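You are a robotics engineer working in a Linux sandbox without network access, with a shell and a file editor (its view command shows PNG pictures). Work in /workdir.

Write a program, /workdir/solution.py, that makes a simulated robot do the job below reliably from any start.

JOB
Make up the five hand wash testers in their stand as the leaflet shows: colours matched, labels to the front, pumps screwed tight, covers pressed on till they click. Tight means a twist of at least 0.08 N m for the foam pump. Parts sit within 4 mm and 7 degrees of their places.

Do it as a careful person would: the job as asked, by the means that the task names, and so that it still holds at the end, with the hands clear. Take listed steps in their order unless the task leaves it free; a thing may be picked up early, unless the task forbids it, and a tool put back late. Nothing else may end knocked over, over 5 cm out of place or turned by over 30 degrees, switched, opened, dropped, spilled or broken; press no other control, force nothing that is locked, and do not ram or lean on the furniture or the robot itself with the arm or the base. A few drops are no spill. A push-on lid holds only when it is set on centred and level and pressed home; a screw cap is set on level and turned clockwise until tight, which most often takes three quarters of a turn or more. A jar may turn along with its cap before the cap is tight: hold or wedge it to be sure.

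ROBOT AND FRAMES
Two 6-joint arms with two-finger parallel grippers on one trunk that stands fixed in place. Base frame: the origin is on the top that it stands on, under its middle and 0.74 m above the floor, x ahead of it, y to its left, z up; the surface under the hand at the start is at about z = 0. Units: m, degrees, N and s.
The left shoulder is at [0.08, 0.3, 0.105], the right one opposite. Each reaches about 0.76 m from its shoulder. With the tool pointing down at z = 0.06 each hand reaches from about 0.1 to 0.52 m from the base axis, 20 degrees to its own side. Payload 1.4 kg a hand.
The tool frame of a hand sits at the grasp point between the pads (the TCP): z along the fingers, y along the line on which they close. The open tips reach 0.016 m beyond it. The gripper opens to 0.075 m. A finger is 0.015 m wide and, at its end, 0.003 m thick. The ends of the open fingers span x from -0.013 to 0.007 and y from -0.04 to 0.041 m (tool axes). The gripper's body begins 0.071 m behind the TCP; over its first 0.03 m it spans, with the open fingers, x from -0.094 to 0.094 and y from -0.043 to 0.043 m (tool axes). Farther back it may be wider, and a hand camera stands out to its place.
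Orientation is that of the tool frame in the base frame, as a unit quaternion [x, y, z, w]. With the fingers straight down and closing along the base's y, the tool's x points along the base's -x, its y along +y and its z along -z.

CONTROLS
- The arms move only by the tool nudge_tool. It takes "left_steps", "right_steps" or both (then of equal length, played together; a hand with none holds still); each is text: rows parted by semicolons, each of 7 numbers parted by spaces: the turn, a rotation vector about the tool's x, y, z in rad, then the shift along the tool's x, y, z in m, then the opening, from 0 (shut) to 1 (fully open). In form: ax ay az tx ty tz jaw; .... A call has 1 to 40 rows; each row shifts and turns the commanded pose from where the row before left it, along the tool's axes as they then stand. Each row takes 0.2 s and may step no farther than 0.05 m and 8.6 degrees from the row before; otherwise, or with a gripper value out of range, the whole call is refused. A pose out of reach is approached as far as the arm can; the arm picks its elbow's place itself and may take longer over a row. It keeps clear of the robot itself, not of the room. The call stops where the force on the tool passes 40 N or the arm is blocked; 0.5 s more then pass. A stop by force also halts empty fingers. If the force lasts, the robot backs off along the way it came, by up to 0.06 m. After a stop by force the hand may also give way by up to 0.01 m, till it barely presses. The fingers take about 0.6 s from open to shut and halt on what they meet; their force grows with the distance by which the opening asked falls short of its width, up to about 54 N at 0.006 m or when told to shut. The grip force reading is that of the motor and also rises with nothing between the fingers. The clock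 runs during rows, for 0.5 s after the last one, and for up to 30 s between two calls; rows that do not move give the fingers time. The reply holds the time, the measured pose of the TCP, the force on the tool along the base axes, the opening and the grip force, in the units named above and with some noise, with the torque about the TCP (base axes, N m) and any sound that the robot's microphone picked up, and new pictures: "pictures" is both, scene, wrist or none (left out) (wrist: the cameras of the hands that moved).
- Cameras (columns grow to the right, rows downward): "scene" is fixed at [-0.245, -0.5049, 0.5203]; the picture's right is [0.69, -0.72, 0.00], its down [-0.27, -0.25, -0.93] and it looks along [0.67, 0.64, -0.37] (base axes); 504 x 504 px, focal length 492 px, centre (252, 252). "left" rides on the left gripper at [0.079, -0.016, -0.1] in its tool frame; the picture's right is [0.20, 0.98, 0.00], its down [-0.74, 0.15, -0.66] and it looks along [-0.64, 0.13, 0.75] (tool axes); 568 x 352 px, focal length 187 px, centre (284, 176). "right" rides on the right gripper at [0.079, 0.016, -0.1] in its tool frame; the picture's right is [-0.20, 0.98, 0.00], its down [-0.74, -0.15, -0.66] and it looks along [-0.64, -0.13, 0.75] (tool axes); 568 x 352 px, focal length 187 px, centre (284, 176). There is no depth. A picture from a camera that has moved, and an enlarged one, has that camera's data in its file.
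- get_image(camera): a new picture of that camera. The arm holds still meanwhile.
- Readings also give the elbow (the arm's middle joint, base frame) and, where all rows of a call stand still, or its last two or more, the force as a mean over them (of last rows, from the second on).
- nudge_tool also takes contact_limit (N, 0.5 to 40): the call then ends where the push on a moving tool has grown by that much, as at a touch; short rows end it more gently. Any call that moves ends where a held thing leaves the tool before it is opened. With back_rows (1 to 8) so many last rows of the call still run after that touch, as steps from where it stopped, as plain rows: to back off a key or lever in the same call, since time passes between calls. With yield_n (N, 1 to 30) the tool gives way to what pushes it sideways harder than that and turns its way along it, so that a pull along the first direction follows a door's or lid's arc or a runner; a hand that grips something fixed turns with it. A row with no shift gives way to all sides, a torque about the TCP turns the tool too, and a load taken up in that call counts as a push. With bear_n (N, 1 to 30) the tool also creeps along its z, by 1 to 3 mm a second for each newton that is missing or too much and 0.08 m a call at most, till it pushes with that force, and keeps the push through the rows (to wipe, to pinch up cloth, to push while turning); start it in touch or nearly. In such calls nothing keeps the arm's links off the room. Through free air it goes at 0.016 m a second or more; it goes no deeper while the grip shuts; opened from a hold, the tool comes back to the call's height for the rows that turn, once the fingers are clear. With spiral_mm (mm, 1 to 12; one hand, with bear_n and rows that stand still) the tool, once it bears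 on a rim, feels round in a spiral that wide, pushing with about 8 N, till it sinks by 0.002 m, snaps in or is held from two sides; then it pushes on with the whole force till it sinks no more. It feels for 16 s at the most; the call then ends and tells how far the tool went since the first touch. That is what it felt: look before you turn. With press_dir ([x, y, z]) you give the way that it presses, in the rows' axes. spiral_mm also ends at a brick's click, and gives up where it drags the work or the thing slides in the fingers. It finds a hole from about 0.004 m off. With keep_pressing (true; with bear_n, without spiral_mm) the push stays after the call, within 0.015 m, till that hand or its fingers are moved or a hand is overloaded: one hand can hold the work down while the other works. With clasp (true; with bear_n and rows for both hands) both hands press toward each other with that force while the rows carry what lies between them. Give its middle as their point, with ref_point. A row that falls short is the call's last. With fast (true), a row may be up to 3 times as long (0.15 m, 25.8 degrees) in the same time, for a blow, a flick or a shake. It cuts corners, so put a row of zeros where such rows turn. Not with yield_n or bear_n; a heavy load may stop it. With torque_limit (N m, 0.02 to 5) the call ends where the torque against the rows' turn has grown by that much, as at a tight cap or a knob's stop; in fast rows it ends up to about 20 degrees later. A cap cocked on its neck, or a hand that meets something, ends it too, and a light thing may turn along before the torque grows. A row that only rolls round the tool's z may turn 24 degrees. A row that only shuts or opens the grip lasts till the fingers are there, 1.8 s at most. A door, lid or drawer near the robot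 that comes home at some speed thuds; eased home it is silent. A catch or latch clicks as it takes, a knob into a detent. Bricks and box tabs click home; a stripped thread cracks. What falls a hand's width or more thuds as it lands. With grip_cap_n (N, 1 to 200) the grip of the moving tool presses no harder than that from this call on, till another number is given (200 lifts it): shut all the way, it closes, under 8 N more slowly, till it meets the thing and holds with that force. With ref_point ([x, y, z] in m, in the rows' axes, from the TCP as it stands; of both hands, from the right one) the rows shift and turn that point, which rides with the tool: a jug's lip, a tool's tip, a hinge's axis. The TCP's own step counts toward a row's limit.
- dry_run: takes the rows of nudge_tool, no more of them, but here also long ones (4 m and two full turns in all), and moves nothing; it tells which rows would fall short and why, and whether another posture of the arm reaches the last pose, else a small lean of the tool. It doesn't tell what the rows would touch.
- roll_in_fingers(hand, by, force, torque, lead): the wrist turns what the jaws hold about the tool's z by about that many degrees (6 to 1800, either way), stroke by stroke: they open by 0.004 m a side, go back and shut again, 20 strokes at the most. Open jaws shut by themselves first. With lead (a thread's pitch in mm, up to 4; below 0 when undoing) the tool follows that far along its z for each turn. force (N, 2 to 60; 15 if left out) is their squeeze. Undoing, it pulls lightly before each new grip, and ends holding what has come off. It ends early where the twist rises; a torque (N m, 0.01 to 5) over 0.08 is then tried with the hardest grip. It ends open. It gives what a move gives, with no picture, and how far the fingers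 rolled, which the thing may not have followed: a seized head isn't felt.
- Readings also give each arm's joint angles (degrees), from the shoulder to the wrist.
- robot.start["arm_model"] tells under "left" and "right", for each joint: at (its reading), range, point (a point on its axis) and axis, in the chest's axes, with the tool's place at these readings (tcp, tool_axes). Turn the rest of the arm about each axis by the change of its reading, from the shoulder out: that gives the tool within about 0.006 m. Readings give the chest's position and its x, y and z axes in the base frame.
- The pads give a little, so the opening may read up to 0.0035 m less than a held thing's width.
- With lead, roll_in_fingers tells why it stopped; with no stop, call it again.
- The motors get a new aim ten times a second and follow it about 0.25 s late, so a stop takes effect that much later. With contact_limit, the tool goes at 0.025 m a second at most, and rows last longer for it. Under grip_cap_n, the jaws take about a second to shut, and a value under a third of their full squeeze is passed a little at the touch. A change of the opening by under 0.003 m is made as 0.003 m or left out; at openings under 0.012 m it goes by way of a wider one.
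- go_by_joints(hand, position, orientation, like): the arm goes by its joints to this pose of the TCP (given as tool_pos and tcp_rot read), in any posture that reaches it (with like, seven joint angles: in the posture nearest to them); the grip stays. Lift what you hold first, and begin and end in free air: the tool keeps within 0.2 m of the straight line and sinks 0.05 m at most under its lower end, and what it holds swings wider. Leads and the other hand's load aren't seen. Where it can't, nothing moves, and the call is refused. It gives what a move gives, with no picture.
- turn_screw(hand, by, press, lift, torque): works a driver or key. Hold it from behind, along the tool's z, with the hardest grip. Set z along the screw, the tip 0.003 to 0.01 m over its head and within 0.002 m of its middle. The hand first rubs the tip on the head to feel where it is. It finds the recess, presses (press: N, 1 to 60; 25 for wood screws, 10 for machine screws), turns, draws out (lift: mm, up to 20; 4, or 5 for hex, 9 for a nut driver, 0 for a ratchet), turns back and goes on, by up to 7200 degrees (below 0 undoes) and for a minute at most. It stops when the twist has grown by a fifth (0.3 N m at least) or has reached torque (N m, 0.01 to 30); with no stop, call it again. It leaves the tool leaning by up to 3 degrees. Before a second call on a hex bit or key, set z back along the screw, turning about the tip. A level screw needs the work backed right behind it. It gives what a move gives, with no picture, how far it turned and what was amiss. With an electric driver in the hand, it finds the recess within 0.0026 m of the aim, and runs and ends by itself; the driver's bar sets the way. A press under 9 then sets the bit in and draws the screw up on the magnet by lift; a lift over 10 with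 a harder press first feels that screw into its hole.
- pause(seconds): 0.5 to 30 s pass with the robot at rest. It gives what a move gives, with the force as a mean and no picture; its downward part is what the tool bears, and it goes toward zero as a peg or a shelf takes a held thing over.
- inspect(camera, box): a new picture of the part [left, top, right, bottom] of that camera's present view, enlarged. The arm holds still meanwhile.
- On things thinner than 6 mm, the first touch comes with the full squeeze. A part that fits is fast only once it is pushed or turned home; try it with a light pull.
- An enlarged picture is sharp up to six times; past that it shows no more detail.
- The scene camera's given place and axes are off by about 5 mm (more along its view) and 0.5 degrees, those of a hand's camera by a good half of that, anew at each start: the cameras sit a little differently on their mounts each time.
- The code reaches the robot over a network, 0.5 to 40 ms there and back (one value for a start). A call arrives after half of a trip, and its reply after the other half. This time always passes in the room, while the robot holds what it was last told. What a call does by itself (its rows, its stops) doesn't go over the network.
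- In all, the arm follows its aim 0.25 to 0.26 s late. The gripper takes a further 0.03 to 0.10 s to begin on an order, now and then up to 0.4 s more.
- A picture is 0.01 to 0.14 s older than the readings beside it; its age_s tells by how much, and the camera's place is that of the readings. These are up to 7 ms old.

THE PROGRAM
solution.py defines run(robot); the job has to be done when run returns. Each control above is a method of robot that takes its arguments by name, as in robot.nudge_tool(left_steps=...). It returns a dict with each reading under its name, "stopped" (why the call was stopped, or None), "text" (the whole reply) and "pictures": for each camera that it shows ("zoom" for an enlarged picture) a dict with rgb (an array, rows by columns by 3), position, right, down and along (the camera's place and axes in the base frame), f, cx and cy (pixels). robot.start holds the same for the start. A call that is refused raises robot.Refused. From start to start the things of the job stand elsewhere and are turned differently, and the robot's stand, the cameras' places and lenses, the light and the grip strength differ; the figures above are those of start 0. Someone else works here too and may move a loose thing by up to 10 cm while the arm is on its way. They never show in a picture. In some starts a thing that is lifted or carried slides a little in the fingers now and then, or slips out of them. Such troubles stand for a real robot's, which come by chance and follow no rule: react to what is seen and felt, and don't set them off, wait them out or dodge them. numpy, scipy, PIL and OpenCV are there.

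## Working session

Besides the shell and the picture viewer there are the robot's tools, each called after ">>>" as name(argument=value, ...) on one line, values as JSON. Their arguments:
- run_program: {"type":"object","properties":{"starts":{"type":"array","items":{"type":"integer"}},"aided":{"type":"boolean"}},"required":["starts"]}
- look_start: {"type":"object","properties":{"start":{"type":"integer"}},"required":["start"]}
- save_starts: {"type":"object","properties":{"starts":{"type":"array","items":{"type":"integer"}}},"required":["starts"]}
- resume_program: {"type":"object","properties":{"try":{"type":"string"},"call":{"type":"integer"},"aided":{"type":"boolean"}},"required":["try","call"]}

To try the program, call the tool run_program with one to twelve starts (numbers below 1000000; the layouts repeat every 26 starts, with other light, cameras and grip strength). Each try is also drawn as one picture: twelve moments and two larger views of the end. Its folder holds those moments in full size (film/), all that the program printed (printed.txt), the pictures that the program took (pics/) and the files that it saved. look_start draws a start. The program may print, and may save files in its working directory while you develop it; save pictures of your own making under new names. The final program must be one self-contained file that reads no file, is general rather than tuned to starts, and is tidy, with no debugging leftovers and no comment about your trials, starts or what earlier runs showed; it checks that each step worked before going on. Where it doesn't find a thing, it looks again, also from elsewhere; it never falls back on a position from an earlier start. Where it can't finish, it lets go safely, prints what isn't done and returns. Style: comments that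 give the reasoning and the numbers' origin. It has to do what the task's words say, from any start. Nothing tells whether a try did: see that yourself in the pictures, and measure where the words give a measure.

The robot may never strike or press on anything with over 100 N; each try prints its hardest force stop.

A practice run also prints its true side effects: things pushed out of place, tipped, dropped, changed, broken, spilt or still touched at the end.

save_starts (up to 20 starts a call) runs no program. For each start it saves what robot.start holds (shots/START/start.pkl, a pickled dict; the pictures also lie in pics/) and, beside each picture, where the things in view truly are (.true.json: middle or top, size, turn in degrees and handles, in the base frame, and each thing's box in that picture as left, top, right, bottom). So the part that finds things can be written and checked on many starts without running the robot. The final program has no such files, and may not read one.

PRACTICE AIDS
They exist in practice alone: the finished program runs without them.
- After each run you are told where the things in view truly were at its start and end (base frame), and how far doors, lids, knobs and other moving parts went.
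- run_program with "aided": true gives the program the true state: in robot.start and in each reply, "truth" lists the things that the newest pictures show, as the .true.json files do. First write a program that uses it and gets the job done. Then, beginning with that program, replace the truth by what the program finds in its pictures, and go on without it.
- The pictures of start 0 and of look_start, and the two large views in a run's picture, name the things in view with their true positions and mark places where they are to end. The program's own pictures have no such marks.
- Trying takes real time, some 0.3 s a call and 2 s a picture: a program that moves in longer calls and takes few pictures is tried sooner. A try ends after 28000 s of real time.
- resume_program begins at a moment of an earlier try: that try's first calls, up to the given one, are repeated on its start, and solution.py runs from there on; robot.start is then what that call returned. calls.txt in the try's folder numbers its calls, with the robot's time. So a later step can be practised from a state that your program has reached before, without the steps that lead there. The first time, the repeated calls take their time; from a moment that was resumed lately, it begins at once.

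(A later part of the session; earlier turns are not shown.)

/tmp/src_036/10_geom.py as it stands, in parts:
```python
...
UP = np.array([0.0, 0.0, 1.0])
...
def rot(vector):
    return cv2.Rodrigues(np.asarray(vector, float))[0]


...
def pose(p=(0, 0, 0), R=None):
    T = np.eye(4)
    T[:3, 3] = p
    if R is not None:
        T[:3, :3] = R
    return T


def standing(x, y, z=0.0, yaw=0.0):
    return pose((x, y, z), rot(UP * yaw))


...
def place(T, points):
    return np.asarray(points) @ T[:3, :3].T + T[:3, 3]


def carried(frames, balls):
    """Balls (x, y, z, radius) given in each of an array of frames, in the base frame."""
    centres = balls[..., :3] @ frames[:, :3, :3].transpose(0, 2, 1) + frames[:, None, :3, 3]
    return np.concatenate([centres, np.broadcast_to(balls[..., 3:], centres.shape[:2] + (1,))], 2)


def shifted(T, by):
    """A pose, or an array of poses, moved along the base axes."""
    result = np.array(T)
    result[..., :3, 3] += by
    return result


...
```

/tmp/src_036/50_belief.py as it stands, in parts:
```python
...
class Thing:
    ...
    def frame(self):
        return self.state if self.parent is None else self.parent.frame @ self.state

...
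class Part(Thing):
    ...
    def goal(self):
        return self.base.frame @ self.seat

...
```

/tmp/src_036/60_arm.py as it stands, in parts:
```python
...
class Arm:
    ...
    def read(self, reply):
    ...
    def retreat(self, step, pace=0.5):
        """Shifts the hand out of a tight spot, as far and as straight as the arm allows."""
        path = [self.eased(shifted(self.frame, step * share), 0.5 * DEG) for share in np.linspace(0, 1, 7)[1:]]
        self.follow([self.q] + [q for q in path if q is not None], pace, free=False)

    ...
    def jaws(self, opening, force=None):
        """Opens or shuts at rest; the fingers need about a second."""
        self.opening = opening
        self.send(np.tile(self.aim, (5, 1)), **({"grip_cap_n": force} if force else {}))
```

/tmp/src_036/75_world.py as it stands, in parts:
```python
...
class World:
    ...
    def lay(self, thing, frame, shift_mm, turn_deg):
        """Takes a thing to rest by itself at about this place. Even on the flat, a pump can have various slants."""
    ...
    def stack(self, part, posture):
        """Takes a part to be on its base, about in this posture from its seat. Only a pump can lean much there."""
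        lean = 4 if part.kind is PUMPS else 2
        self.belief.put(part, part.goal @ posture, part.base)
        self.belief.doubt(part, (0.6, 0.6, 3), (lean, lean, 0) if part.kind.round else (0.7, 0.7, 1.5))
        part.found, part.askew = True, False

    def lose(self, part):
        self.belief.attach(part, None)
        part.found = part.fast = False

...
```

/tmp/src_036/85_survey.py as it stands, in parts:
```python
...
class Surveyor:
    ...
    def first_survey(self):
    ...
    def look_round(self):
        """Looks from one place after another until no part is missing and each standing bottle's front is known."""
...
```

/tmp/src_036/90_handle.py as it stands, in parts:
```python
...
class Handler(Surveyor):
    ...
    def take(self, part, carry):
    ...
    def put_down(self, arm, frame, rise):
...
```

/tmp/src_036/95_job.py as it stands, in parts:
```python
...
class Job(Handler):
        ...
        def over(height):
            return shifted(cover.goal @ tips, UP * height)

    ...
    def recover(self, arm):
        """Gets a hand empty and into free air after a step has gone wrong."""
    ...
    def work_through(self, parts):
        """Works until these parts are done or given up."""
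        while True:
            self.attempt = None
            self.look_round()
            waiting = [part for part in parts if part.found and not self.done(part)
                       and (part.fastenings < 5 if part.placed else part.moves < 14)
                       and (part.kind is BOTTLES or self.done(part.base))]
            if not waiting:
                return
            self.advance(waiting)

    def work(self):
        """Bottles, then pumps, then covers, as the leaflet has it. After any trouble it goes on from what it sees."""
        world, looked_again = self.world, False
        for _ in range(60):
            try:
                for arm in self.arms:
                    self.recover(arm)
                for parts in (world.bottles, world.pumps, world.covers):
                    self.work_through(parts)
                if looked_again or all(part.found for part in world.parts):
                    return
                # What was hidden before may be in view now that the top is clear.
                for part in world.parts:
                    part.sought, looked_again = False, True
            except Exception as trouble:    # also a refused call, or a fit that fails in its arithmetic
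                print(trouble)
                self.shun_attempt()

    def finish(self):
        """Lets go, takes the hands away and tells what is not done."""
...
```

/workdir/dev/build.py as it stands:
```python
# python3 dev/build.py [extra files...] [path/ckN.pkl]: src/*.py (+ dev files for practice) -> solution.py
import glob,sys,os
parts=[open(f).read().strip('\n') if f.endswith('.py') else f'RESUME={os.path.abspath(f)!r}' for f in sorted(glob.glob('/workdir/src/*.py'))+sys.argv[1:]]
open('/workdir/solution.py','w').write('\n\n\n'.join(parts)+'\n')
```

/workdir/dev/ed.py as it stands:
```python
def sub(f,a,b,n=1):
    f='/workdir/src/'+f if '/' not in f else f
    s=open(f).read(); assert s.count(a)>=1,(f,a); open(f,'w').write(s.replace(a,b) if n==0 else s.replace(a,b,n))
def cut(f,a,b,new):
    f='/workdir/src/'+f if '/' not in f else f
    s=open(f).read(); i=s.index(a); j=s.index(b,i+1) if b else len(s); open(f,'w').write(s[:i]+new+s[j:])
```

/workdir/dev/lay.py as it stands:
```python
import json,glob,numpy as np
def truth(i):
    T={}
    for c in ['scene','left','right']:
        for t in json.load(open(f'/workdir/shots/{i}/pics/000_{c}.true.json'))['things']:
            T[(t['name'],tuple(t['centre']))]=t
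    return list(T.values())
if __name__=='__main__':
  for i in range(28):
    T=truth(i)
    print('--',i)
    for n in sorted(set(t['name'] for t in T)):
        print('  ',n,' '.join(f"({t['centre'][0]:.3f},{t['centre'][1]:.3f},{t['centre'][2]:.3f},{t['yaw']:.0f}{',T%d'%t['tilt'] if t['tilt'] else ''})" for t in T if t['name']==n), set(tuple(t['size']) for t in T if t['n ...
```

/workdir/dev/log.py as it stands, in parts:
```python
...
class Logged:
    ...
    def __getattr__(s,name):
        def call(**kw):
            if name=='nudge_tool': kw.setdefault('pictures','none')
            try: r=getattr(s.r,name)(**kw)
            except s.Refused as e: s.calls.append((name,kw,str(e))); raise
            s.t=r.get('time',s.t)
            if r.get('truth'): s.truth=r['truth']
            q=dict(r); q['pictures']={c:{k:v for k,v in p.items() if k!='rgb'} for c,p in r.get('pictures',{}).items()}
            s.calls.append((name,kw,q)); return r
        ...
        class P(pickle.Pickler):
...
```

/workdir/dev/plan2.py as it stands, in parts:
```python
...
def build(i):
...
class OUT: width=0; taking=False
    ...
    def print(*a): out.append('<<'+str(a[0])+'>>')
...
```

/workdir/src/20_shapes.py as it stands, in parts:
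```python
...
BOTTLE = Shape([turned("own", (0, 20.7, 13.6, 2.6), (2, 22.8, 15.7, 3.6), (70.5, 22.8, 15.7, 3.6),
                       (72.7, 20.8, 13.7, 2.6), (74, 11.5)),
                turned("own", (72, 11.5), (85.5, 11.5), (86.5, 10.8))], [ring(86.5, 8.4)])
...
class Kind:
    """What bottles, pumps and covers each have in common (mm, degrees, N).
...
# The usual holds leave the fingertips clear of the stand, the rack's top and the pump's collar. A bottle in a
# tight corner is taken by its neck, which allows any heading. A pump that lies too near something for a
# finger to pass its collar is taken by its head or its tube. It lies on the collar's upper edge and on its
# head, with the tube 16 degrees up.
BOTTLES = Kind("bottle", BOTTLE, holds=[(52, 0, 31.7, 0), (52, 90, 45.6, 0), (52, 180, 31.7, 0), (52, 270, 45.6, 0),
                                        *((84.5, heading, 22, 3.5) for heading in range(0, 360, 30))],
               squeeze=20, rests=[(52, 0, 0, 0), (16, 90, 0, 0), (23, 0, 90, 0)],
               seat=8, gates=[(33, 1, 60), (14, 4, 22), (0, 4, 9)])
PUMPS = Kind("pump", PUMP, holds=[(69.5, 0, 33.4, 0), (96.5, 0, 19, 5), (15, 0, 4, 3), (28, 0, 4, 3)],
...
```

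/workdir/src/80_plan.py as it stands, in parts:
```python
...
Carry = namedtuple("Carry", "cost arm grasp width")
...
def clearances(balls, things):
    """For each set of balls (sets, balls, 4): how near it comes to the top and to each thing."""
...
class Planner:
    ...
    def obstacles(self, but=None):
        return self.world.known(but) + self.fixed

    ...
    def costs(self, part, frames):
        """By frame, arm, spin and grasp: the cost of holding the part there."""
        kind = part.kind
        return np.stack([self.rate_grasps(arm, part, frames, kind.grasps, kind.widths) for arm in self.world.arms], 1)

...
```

```bash
cd /workdir && python3 - <<'E'
import sys; sys.path.insert(0,'dev')
from ed import *
sub('20_shapes.py','''BOTTLES = Kind("bottle", BOTTLE, holds=[(52, 0, 31.7, 0), (52, 90, 45.6, 0), (52, 180, 31.7, 0), (52, 270, 45.6, 0),
                                        *((84.5, heading, 22, 3.5) for heading in range(0, 360, 30))],''','''BOTTLES = Kind("bottle", BOTTLE,
               holds=[(height, heading, 45.6 if heading % 180 else 31.7, cost)
                      for height, cost in ((52, 0), (22, 3)) for heading in range(0, 360, 90)]
               + [(84.5, heading, 22, 3.5) for heading in range(0, 360, 30)],''')
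sub('20_shapes.py','''# tight corner is taken by its neck, which allows any heading. A pump that lies too near something for a
# finger to pass its collar is taken by its head or its tube. It lies on the collar's upper edge and on its
# head, with the tube 16 degrees up.''','''# tight corner is taken by its neck, which allows any heading, or near its foot if it has fallen over. A pump
# that lies too near something for a finger to pass its collar is taken by its head or its tube. It lies on the
# collar's upper edge and on its head, with the tube 16 degrees up.''')
cut('95_job.py','''        world, looked_again = self.world, False''','''            except Exception''','''        world, rounds = self.world, 0
        for _ in range(80):
            try:
                for arm in self.arms:
                    self.recover(arm)
                for parts in (world.bottles, world.pumps, world.covers):
                    self.work_through(parts)
                rounds += 1
                if rounds == 3 or all(map(self.done, world.parts)):
                    return
                # What was hidden or hemmed in before may be within reach now that the top is clearer.
                for part in world.parts:
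                    part.sought, part.moves = False, min(part.moves, MOVES // 2)
''')
sub('95_job.py','part.moves < 14','part.moves < MOVES')
sub('95_job.py','''TIGHT =''','''MOVES = 14    # how often a part is picked up before it is left for the next round
TIGHT =''')
E
(timeout 280 python3 dev/t40.py p 1 14 > /tmp/a.txt 2>&1 & (timeout 280 python3 dev/t40.py c 2 10; timeout 200 python3 dev/t40.py u 2 6) > /tmp/b.txt 2>&1; wait); cat /tmp/a.txt /tmp/b.txt | cut -c1-170;  python3 dev/t40.py b 1 14 1 | tail -1;  python3 dev/t40.py b 2 14 8 11 | grep near
```

```text
9 FAIL 2s [  55 -131] neck 64 near -7 23 <<no hand can >>
24 OK 12s [226 199] neck 98 near stand 10 pl13.8 > pl6.1 home t60 s9
2 FAIL 2s [330  -4] neck 105 near blue cover 3 <<no hand can >>
11 OK 12s [380  73] neck -80 near blue cover 14 pr13.3 > pl6.4 home t70 s12
15 OK 7s [310 -68] neck 30 near rack 9 pl10.4 > pr5.1 home t60 s11
8 OK 12s [382 -69] neck 31 near stand 21 pr11.6 > pr6.2 home t70 s10
15 OK 7s [337  16] neck -149 near rack 6 pr11.7 > pr6.7 home t70 s12
20 OK 4s [ 389 -184] neck 93 near stand 30 pr6.3 home t70 s11
2 OK 10s [469  17] neck -103 near rack 7 pr15.6 > pr8.2 home t70 s12
14 OK 4s [276  31] neck -60 near stand 11 pr33.5 > pr24.2 home t70 s11
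20 OK 9s [453  42] neck -117 near rack 6 pl11.4 > pr5.0 home t70 s10
5 FAIL 2s [303 142] neck -42 near stand 9 <<no hand can >>
11 OK 13s [366  20] neck 106 near stand 5 pr13.0 > pr5.8 home t70 s12
15 FAIL 2s [376 110] neck 87 near rack 1 <<no hand can >>
19 OK 4s [400  30] neck 110 near rack 18 cr8.0 > cr3.0 home t60
2 OK 6s [187 169] neck -5 near stand 4 cl13.9 > cl5.9 home t50
4 OK 4s [326 139] neck 176 near stand 17 cl11.0 > cl3.4 home t50
14 OK 3s [287 103] neck 40 near stand 25 cl8.0 > cl3.0 home t50
11 OK 3s [372 166] neck -123 near stand 15 cl8.0 > cl2.9 home t50
2 OK 3s [366 197] neck -26 near yellow cover 13 cl11.6 > cl3.0 home t60
8 OK 4s [336 343] neck 44 near stand 30 cl8.1 > cl3.0 home t50
19 FAIL 1s [396 321] neck 3 near green cover 9 <<no hand can >>
20 OK 1s [376 229] neck 74 near stand 18 cl3.1 home t60
6 FAIL 1s [304 -47] neck -113 near stand 4 <<no hand can >>
19 OK 3s [400  30] neck 110 near rack 23 cl12.2 > cr3.0 home t60
2 FAIL 1s [187 169] neck -5 near stand 6 <<no hand can >>
4 OK 3s [326 139] neck 176 near stand 20 cl13.6 > cr4.0 home t40
14 OK 4s [287 103] neck 40 near stand 30 cl13.4 > cl4.8 home t60
11 OK 4s [372 166] neck -123 near stand 22 cl13.3 > cl3.4 home t70
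2 FAIL 1s [366 197] neck -26 near yellow cover 14 <<no hand can >>
24 FAIL 3s [414 137] neck 13 near blue cover 13
8 FAIL 3s [439 301] neck -161 near orange cover 9
6 OK 13s [130 -24] neck -177 near -9 21 bl14.2 > br6.8 > br0.3
```

```bash
cd /workdir && cat > dev/t41.py <<'E'
# offline: random drops; can it be taken at all, under variants?
import sys; A=sys.argv[1:]; sys.argv=sys.argv[:1]
exec(open('/workdir/dev/plan2.py').read())
kind=A[0]; rng=np.random.default_rng(1); res=[]
exec(A[2] if len(A)>2 else '')
for n in range(int(A[1])):
    i=rng.choice([1,2,4,5,6,8,9,11,13,14,15,19,20,24]); out=[]; S=build(i); W=S.world; P=S.planner
    order={'b':0,'p':1,'c':2,'u':2}[kind]; groups=[W.bottles,W.pumps,W.covers]
    for g in groups[:order]:
        for p in g: W.stack(p,np.eye(4)); p.fast=True
    g=list(groups[order]); rng.shuffle(g); part=g[0]
    for p in g[1:1+rng.integers(5)]: W.stack(p,np.eye(4)); p.fast=True
    a,b=part.frame[:3,3],part.goal[:3,3]
    while True:
        c=(a+(b-a)*rng.uniform()+rng.normal(size=3)*.04)*(1,1,0); rest=part.kind.rests[1+(kind=='b' and rng.uniform()<.2)]
        if kind=='u': rest=pose(UP*.0342,rot((0,math.pi,0)))
        T=standing(*c,rng.uniform(0,7))@shifted(rest,-place(rest,part.shape.middle)*(1,1,0))
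        pts=np.vstack([part.shape.outposts,(part.shape.outposts+np.r_[part.shape.middle,0])/2,[np.r_[part.shape.middle,.012]]])
        if clearances(carried(T[None],pts),P.obstacles(part)+W.surroundings)[0,1:].min()>0: break
    W.lay(part,T,1,1); row=[]
    for clear in (0,1):
        if clear:
            for g in groups:
                for p in g:
                    if p.colour!=part.colour: W.stack(p,np.eye(4))
        for SPARE_OPENING in (.015,.006): row.append(np.isfinite(P.costs(part,T[None]).min()))
    res.append(row)
res=np.array(res); print(kind,'now',res[:,0].mean(),'tight',res[:,:2].any(1).mean(),'later',res[:,[0,2]].any(1).mean(),'both',res.any(1).mean())
E
(for k in b p; do timeout 280 python3 dev/t41.py $k 150; done > /tmp/a.txt 2>&1 & for k in c u; do timeout 280 python3 dev/t41.py $k 150; done > /tmp/b.txt 2>&1; wait); cat /tmp/a.txt /tmp/b.txt | cut -c1-170
```

```text
b now 0.9 tight 0.92 later 0.94 both 0.9466666666666667
p now 0.9866666666666667 tight 0.9866666666666667 later 0.9866666666666667 both 0.9866666666666667
c now 0.8933333333333333 tight 0.9066666666666666 later 0.92 both 0.9266666666666666
u now 0.8066666666666666 tight 0.88 later 0.8866666666666667 both 0.9266666666666666
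```

```bash
cd /workdir && cat > dev/m7.py <<'E'
def MAIN(J):
    J.first_survey(); W=J.world; rng=np.random.default_rng(int(W.robot.start['pictures']['scene']['rgb'].sum())); robot=W.robot; keep=[]
    for n in range(2):
      for c in W.covers:
        try:
            for a in J.arms: J.recover(a)
            J.look_round()
            if not c.found: continue
            tk=J.planner.costs(c,c.frame[None])[0]
            if np.isinf(tk.min()): print('no hold',c.name); continue
            a,s,g=np.unravel_index(tk.argmin(),tk.shape); arm=J.arms[a]
            T=c.frame; J.take(c,Carry(tk.min(),arm,c.kind.spins[s]@c.kind.grasps[g],c.kind.widths[g]))
            if n==0:
                arm.retreat(UP*rng.uniform(.04,.12)); arm.opening=.07; arm.held=None; arm.retreat(np.r_[rng.normal(size=2)*.02,.02],1); arm.jaws(.07); W.lose(c); c.moves+=1
            else: J.put_down(arm,T,.01)
        except Trouble as e: print(e)
    J.finish()
E
python3 dev/build.py dev/log.py dev/full.py dev/m7.py
```

```text
(no output)
```

>>> run_program(starts=[104,107,114,116], aided=true)

```text
start 104: the program ran to its end; ended at 271 s after 230 calls; force stops 0; side effects: none; picture: runs/037_start104/film.png
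truly, at the start (base frame, m): tester stand middle [0.286, 0.166, 0.017], turned -97.0 degrees; tester bottle middle [0.444, 0.204, 0.044], turned -13.0 degrees; tester bottle middle [0.251, 0.459, 0.044], turned 131.0 degrees; tester bottle middle [0.442, 0.346, 0.044], turned 136.0 degrees; tester bottle middle [0.46, 0.452, 0.044], turned 71.0 degrees; tester bottle middle [0.529, 0.442, 0.044], turned -170.0 degrees; foam pump middle [0.425, 0.03, 0.065], turned -98.0 degrees; pump cover middle [0.381, 0.318, 0.017], turned 85.0 degrees; foam pump middle [0.405, -0.119, 0.065], turned -48.0 degrees; pump cover middle [0.429, 0.264, 0.017], turned 111.0 degrees; foam pump middle [0.432, 0.079, 0.065], turned 2.0 degrees; pump cover middle [0.396, 0.422, 0.017], turned 76.0 degrees; foam pump middle [0.418, -0.02, 0.065], turned 52.0 degrees; pump cover middle [0.416, 0.145, 0.017], turned 96.0 degrees; foam pump middle [0.411, -0.069, 0.065], turned 102.0 degrees; pump cover middle [0.349, 0.492, 0.017], turned -128.0 degrees
truly, at the end (base frame, m): 
the left arm stopped: stopped in row 16 (left hand): the arm was blocked (forearm on something outside); the commanded pose is now the measured one
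the left arm stopped: stopped in row 3 (left hand): the arm was blocked; the commanded pose is now the measured one
the left arm stopped: stopped in row 4 (left hand): the arm was blocked; the commanded pose is now the measured one
the left arm stopped: stopped in row 9 (left hand): the arm was blocked; the commanded pose is now the measured one
Not done: pink bottle, yellow bottle, green bottle, blue bottle, orange bottle, pink cover, yellow cover, green cover, blue cover, orange cover, pink pump, yellow pump, green pump, blue pump, orange pump
cpu 46 wall 258

start 107: the program ran to its end; ended at 296 s after 245 calls; force stops 0; side effects: none; picture: runs/037_start107/film.png
truly, at the start (base frame, m): tester stand middle [0.196, 0.067, 0.017], turned -90.0 degrees; tester bottle middle [0.361, 0.172, 0.044], turned -175.0 degrees; tester bottle middle [0.366, 0.368, 0.044], turned 177.0 degrees; tester bottle middle [0.222, -0.221, 0.044], turned -145.0 degrees; tester bottle middle [0.48, 0.376, 0.044], turned -154.0 degrees; tester bottle middle [0.352, 0.299, 0.044], turned 166.0 degrees; foam pump middle [0.364, -0.059, 0.065], turned -95.0 degrees; pump cover middle [0.339, 0.227, 0.017], turned 108.0 degrees; foam pump middle [0.352, -0.208, 0.065], turned -44.0 degrees; pump cover middle [0.317, 0.121, 0.017], turned 86.0 degrees; foam pump middle [0.368, -0.009, 0.065], turned 5.0 degrees; pump cover middle [0.27, 0.272, 0.017], turned 85.0 degrees; foam pump middle [0.36, -0.109, 0.065], turned 55.0 degrees; pump cover middle [0.273, -0.012, 0.017], turned 125.0 degrees; foam pump middle [0.356, -0.159, 0.065], turned 105.0 degrees; pump cover middle [0.286, 0.333, 0.017], turned 76.0 degrees
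truly, at the end (base frame, m): tester stand middle [0.196, 0.067, 0.017], turned -90.0 degrees; tester bottle middle [0.361, 0.172, 0.044], turned -175.0 degrees; tester bottle middle [0.366, 0.368, 0.044], turned 177.0 degrees; tester bottle middle [0.222, -0.221, 0.044], turned -145.0 degrees; tester bottle middle [0.48, 0.376, 0.044], turned -154.0 degrees; tester bottle middle [0.354, 0.301, 0.044], turned 163.0 degrees; foam pump middle [0.364, -0.059, 0.065], turned -95.0 degrees; pump cover middle [0.4, 0.216, 0.017], turned 106.0 degrees; foam pump middle [0.352, -0.208, 0.065], turned -44.0 degrees; pump cover middle [0.398, 0.059, 0.016], turned -177.0 degrees; foam pump middle [0.368, -0.009, 0.065], turned 5.0 degrees; pump cover middle [0.299, 0.257, 0.016], turned 56.0 degrees; foam pump middle [0.36, -0.109, 0.065], turned 55.0 degrees; pump cover middle [0.263, -0.28, 0.016], turned 90.0 degrees; foam pump middle [0.356, -0.159, 0.065], turned 105.0 degrees; pump cover middle [0.224, 0.354, 0.016], turned 74.0 degrees
the pink cover is not as it was
something is in the right hand's way
no hold orange cover
Not done: pink bottle, yellow bottle, green bottle, blue bottle, orange bottle, pink cover, yellow cover, green cover, blue cover, orange cover, pink pump, yellow pump, green pump, blue pump, orange pump
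cpu 64 wall 302

start 114: the program ran to its end; ended at 348 s after 294 calls; force stops 0; side effects: none; picture: runs/037_start114/film.png
truly, at the start (base frame, m): tester stand middle [0.335, 0.07, 0.017], turned -90.0 degrees; tester bottle middle [0.499, 0.081, 0.044], turned -169.0 degrees; tester bottle middle [0.414, 0.368, 0.044], turned -2.0 degrees; tester bottle middle [0.227, 0.019, 0.044], turned 11.0 degrees; tester bottle middle [0.524, 0.197, 0.044], turned -115.0 degrees; tester bottle middle [0.484, 0.367, 0.044], turned -137.0 degrees; foam pump middle [0.445, -0.072, 0.065], turned -90.0 degrees; pump cover middle [0.465, 0.235, 0.017], turned 94.0 degrees; foam pump middle [0.444, -0.222, 0.065], turned -40.0 degrees; pump cover middle [0.455, 0.15, 0.017], turned 79.0 degrees; foam pump middle [0.445, -0.022, 0.065], turned 10.0 degrees; pump cover middle [0.339, 0.323, 0.017], turned 58.0 degrees; foam pump middle [0.445, -0.122, 0.065], turned 60.0 degrees; pump cover middle [0.439, 0.044, 0.017], turned 12.0 degrees; foam pump middle [0.444, -0.172, 0.065], turned 110.0 degrees; pump cover middle [0.28, 0.365, 0.017], turned 107.0 degrees
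truly, at the end (base frame, m): tester stand middle [0.335, 0.07, 0.017], turned -90.0 degrees; tester bottle middle [0.499, 0.081, 0.044], turned -169.0 degrees; tester bottle middle [0.414, 0.368, 0.044], turned -2.0 degrees; tester bottle middle [0.227, 0.019, 0.044], turned 11.0 degrees; tester bottle middle [0.524, 0.197, 0.044], turned -115.0 degrees; tester bottle middle [0.484, 0.367, 0.044], turned -137.0 degrees; foam pump middle [0.445, -0.072, 0.065], turned -90.0 degrees; pump cover middle [0.467, 0.235, 0.017], turned 93.0 degrees; foam pump middle [0.444, -0.222, 0.065], turned -40.0 degrees; pump cover middle [0.453, 0.149, 0.017], turned 79.0 degrees; foam pump middle [0.445, -0.022, 0.065], turned 10.0 degrees; pump cover middle [0.338, 0.323, 0.017], turned 55.0 degrees; foam pump middle [0.445, -0.122, 0.065], turned 60.0 degrees; pump cover middle [0.431, 0.035, 0.016], turned -9.0 degrees; foam pump middle [0.444, -0.172, 0.065], turned 110.0 degrees; pump cover middle [0.277, 0.366, 0.017], turned 109.0 degrees
the rack has been moved
Not done: pink bottle, yellow bottle, green bottle, blue bottle, orange bottle, pink cover, yellow cover, green cover, blue cover, orange cover, pink pump, yellow pump, green pump, blue pump, orange pump
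cpu 55 wall 320

start 116: the program ran to its end; ended at 295 s after 265 calls; force stops 0; side effects: none; picture: runs/037_start116/film.png
truly, at the start (base frame, m): tester stand middle [0.308, 0.076, 0.017], turned -86.0 degrees; tester bottle middle [0.605, 0.388, 0.044], turned -131.0 degrees; tester bottle middle [0.337, 0.364, 0.044], turned 57.0 degrees; tester bottle middle [0.508, 0.108, 0.044], turned 34.0 degrees; tester bottle middle [0.488, 0.31, 0.044], turned -1.0 degrees; tester bottle middle [0.506, 0.189, 0.044], turned -65.0 degrees; foam pump middle [0.456, -0.065, 0.065], turned -97.0 degrees; pump cover middle [0.398, 0.223, 0.017], turned -23.0 degrees; foam pump middle [0.438, -0.214, 0.065], turned -47.0 degrees; pump cover middle [0.446, 0.166, 0.017], turned 77.0 degrees; foam pump middle [0.462, -0.016, 0.065], turned 3.0 degrees; pump cover middle [0.507, 0.256, 0.017], turned 80.0 degrees; foam pump middle [0.45, -0.115, 0.065], turned 53.0 degrees; pump cover middle [0.397, 0.087, 0.017], turned -24.0 degrees; foam pump middle [0.444, -0.165, 0.065], turned 103.0 degrees; pump cover middle [0.393, 0.282, 0.017], turned 103.0 degrees
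truly, at the end (base frame, m): 
no hold green cover
Not done: pink bottle, yellow bottle, green bottle, blue bottle, orange bottle, pink cover, yellow cover, green cover, blue cover, orange cover, pink pump, yellow pump, green pump, blue pump, orange pump
cpu 52 wall 294
```

```bash
cd /workdir && wc -l src/*.py && ls runs | tail -20
```

```text
   126 src/10_geom.py
   188 src/20_shapes.py
   189 src/30_picture.py
    81 src/40_chain.py
   186 src/50_belief.py
   248 src/60_arm.py
   172 src/70_search.py
   278 src/75_world.py
   298 src/80_plan.py
   189 src/85_survey.py
   115 src/90_handle.py
   177 src/95_job.py
  2247 total
032_start64
032_start65
032_start66
033_start57
034_start57
035_start53
036_start79
036_start80
036_start81
036_start82
036_start85
036_start86
036_start88
036_start89
036_start91
036_start93
037_start104
037_start107
037_start114
037_start116
```

```bash
cd /workdir && cat src/95_job.py
```

```text
# ---------------------------------------------------------------- the job

MOVES = 14    # how often a part is picked up before it is left for the next round
TIGHT = 0.14    # N m: the 0.08 asked for, with a margin for the joints' friction


class Job(Handler):

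    def screw(self, pump):
        """Turns the pump clockwise until it is down on the neck and has withstood two strokes in a row.

        The pads slip at 0.01 to 0.02 N m for each newton of squeeze, so 18 N tightens and spares the thread.
        """
        arm, sweep = self.planner.sweep(pump)
        height, squeeze, withstood = gap(pump.goal, pump.frame)[2], 12 + 6 * pump.fastenings, 0

        def poses():
            return shifted(pump.goal @ sweep, UP * np.clip(height, 0, THREAD))

        arm.opening = SCREW_OPENING
        self.approach(arm, pump, pump.goal, backed(poses()[0], APPROACH), poses())
        self.look(arm)
        arm.line(poses()[0], 0.5)
        self.look(arm)
        for _ in range(4 + 80 // len(sweep)):
            # The pads centre a cocked pump one way only: after a quarter turn the next grip centres it the other way.
            steps = 7 if height > 1.5 * THREAD else len(sweep)
            withstood = withstood + 1 if self.stroke(arm, poses()[:steps], squeeze) else 0
            height = self.measure(arm, pump, height)
            if withstood == 2:
                pump.fast = height < THREAD / 2
                if pump.fast:
                    break
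                # It binds while still high, so it is cocked: a stroke backward lets it drop level.
                self.stroke(arm, poses()[::-1], squeeze + 6)
                withstood = 0
        arm.back_off(APPROACH)

    def stroke(self, arm, poses, squeeze):
        """Goes open to the first pose and shut through the rest. True if the twist stopped that."""
        path = arm.solve(poses)
        here = np.abs(path - arm.q).sum(1).argmin()
        if here:
            arm.follow(path[here - 1::-1])
        arm.settle(poses[0], 2 * MM, PAD)
        arm.jaws(0, squeeze)
        try:
            arm.follow(path[1:], free=False, torque_limit=TIGHT)
        except Stopped:
            pass
        withstood = "torque" in (arm.reply["stopped"] or "")
        arm.jaws(SCREW_OPENING)
        return withstood

    def press(self, cover):
        """Presses on the cover's top, harder step by step, until it is heard to click."""
        arm, tips = self.planner.push(cover)
        corner = place(inverse(tips), COVER_TOP)

        def over(height):
            return shifted(cover.goal @ tips, UP * height)

        arm.opening, arm.sounds = 0.0, ""
        self.approach(arm, cover, cover.goal, backed(over(0), APPROACH / 2), [over(0)])
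        self.look(arm)
        arm.line(over(6 * MM), 0.4)
        self.examine(arm, cover)
        arm.settle(over(6 * MM), 1 * MM, corner)
        # Once the fingers rest on the top, friction keeps them in place while the joints' springs are wound up.
        arm.line(over(-2 * MM), 0.2, free=False)
        touch, per_newton = arm.aim, arm.per_newton(arm.q, place(arm.frame, corner))
        try:
            for force in PUSHES:
                aim = touch + force * per_newton
                if "snap" not in arm.sounds and arm.chain.room(aim) > -3 * DEG:
                    arm.send(np.vstack([np.linspace(arm.aim, aim, 6)[1:], aim]))
        finally:
            cover.fast = "snap" in arm.sounds
        arm.send(np.linspace(arm.aim, touch, 6)[1:])
        arm.back_off(APPROACH / 2)
        self.measure(arm, cover, 0)

    def advance(self, parts):
        """Does the next step for one of the parts: fastens one that is on its base, or moves the easiest."""
        for part in parts:
            if part.placed:
                part.fastenings += 1
                (self.screw if part.kind is PUMPS else self.press)(part)
                if not part.fast:
                    raise Trouble(f"the {part.name} is not fast yet")
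                return
        carries = {part: self.planner.carry(part) for part in parts}
        # A lying part goes first: it takes a steeply tilted hand, which needs the next places empty.
        part = min(parts, key=lambda each: carries[each].cost + each.moves + 40 * each.upright)
        if np.isinf(carries[part].cost):
            # Its place may have been misjudged, so it is searched for anew, but not for ever.
            part.moves += 4
            self.world.lose(part)
            raise Trouble(f"no hand can bring the {part.name} to its place")
        part.moves += 1
        self.take(part, carries[part])
        self.deliver(carries[part].arm)

    def recover(self, arm):
        """Gets a hand empty and into free air after a step has gone wrong."""
        if arm.held:
            # When a thing leaves them, the fingers halt; shutting them tells whether it is still there.
            part, arm.held = arm.held, None
            arm.jaws(0)
            if arm.empty:
                self.world.lose(part)
            else:
                arm.held = part
                arm.retreat(UP * (self.planner.rise(part, part.frame) + HOVER), 0.4)
                self.examine(arm, part)
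                self.deliver(arm, tries=0)
        if not arm.empty and not arm.opening:
            arm.jaws(min(arm.width + SPARE_OPENING, FULL_OPENING))
        if self.planner.hemmed_in(arm):
            arm.back_off(APPROACH)

    def done(self, part):
        return part.placed and (part.fast or part.kind is BOTTLES)

    def work_through(self, parts):
        """Works until these parts are done or given up."""
        while True:
            self.attempt = None
            self.look_round()
            waiting = [part for part in parts if part.found and not self.done(part)
                       and (part.fastenings < 5 if part.placed else part.moves < MOVES)
                       and (part.kind is BOTTLES or self.done(part.base))]
            if not waiting:
                return
            self.advance(waiting)

    def work(self):
        """Bottles, then pumps, then covers, as the leaflet has it. After any trouble it goes on from what it sees."""
        world, rounds = self.world, 0
        for _ in range(80):
            try:
                for arm in self.arms:
                    self.recover(arm)
                for parts in (world.bottles, world.pumps, world.covers):
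                    self.work_through(parts)
                rounds += 1
                if rounds == 3 or all(map(self.done, world.parts)):
                    return
                # What was hidden or hemmed in before may be within reach now that the top is clearer.
                for part in world.parts:
                    part.sought, part.moves = False, min(part.moves, MOVES // 2)
            except Exception as trouble:    # also a refused call, or a fit that fails in its arithmetic
                print(trouble)
                self.shun_attempt()

    def finish(self):
        """Lets go, takes the hands away and tells what is not done."""
        # The arm that has reached farther over goes first.
        for arm in sorted(self.arms, key=lambda each: each.sign * each.frame[1, 3]):
            try:
                if arm.held:
                    self.let_go(arm, None)
                self.park(arm)
            except Exception as trouble:
                print(trouble)
        undone = [part.name for part in self.world.parts if not self.done(part)]
        print("Not done: " + ", ".join(undone) if undone else "All five testers are made up.")


def run(robot):
    job = Job(robot)
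    try:
        job.first_survey()
        job.work()
    except Exception as trouble:    # whatever it is, the hands still have to let go and get clear
        print(trouble)
    job.finish()
```

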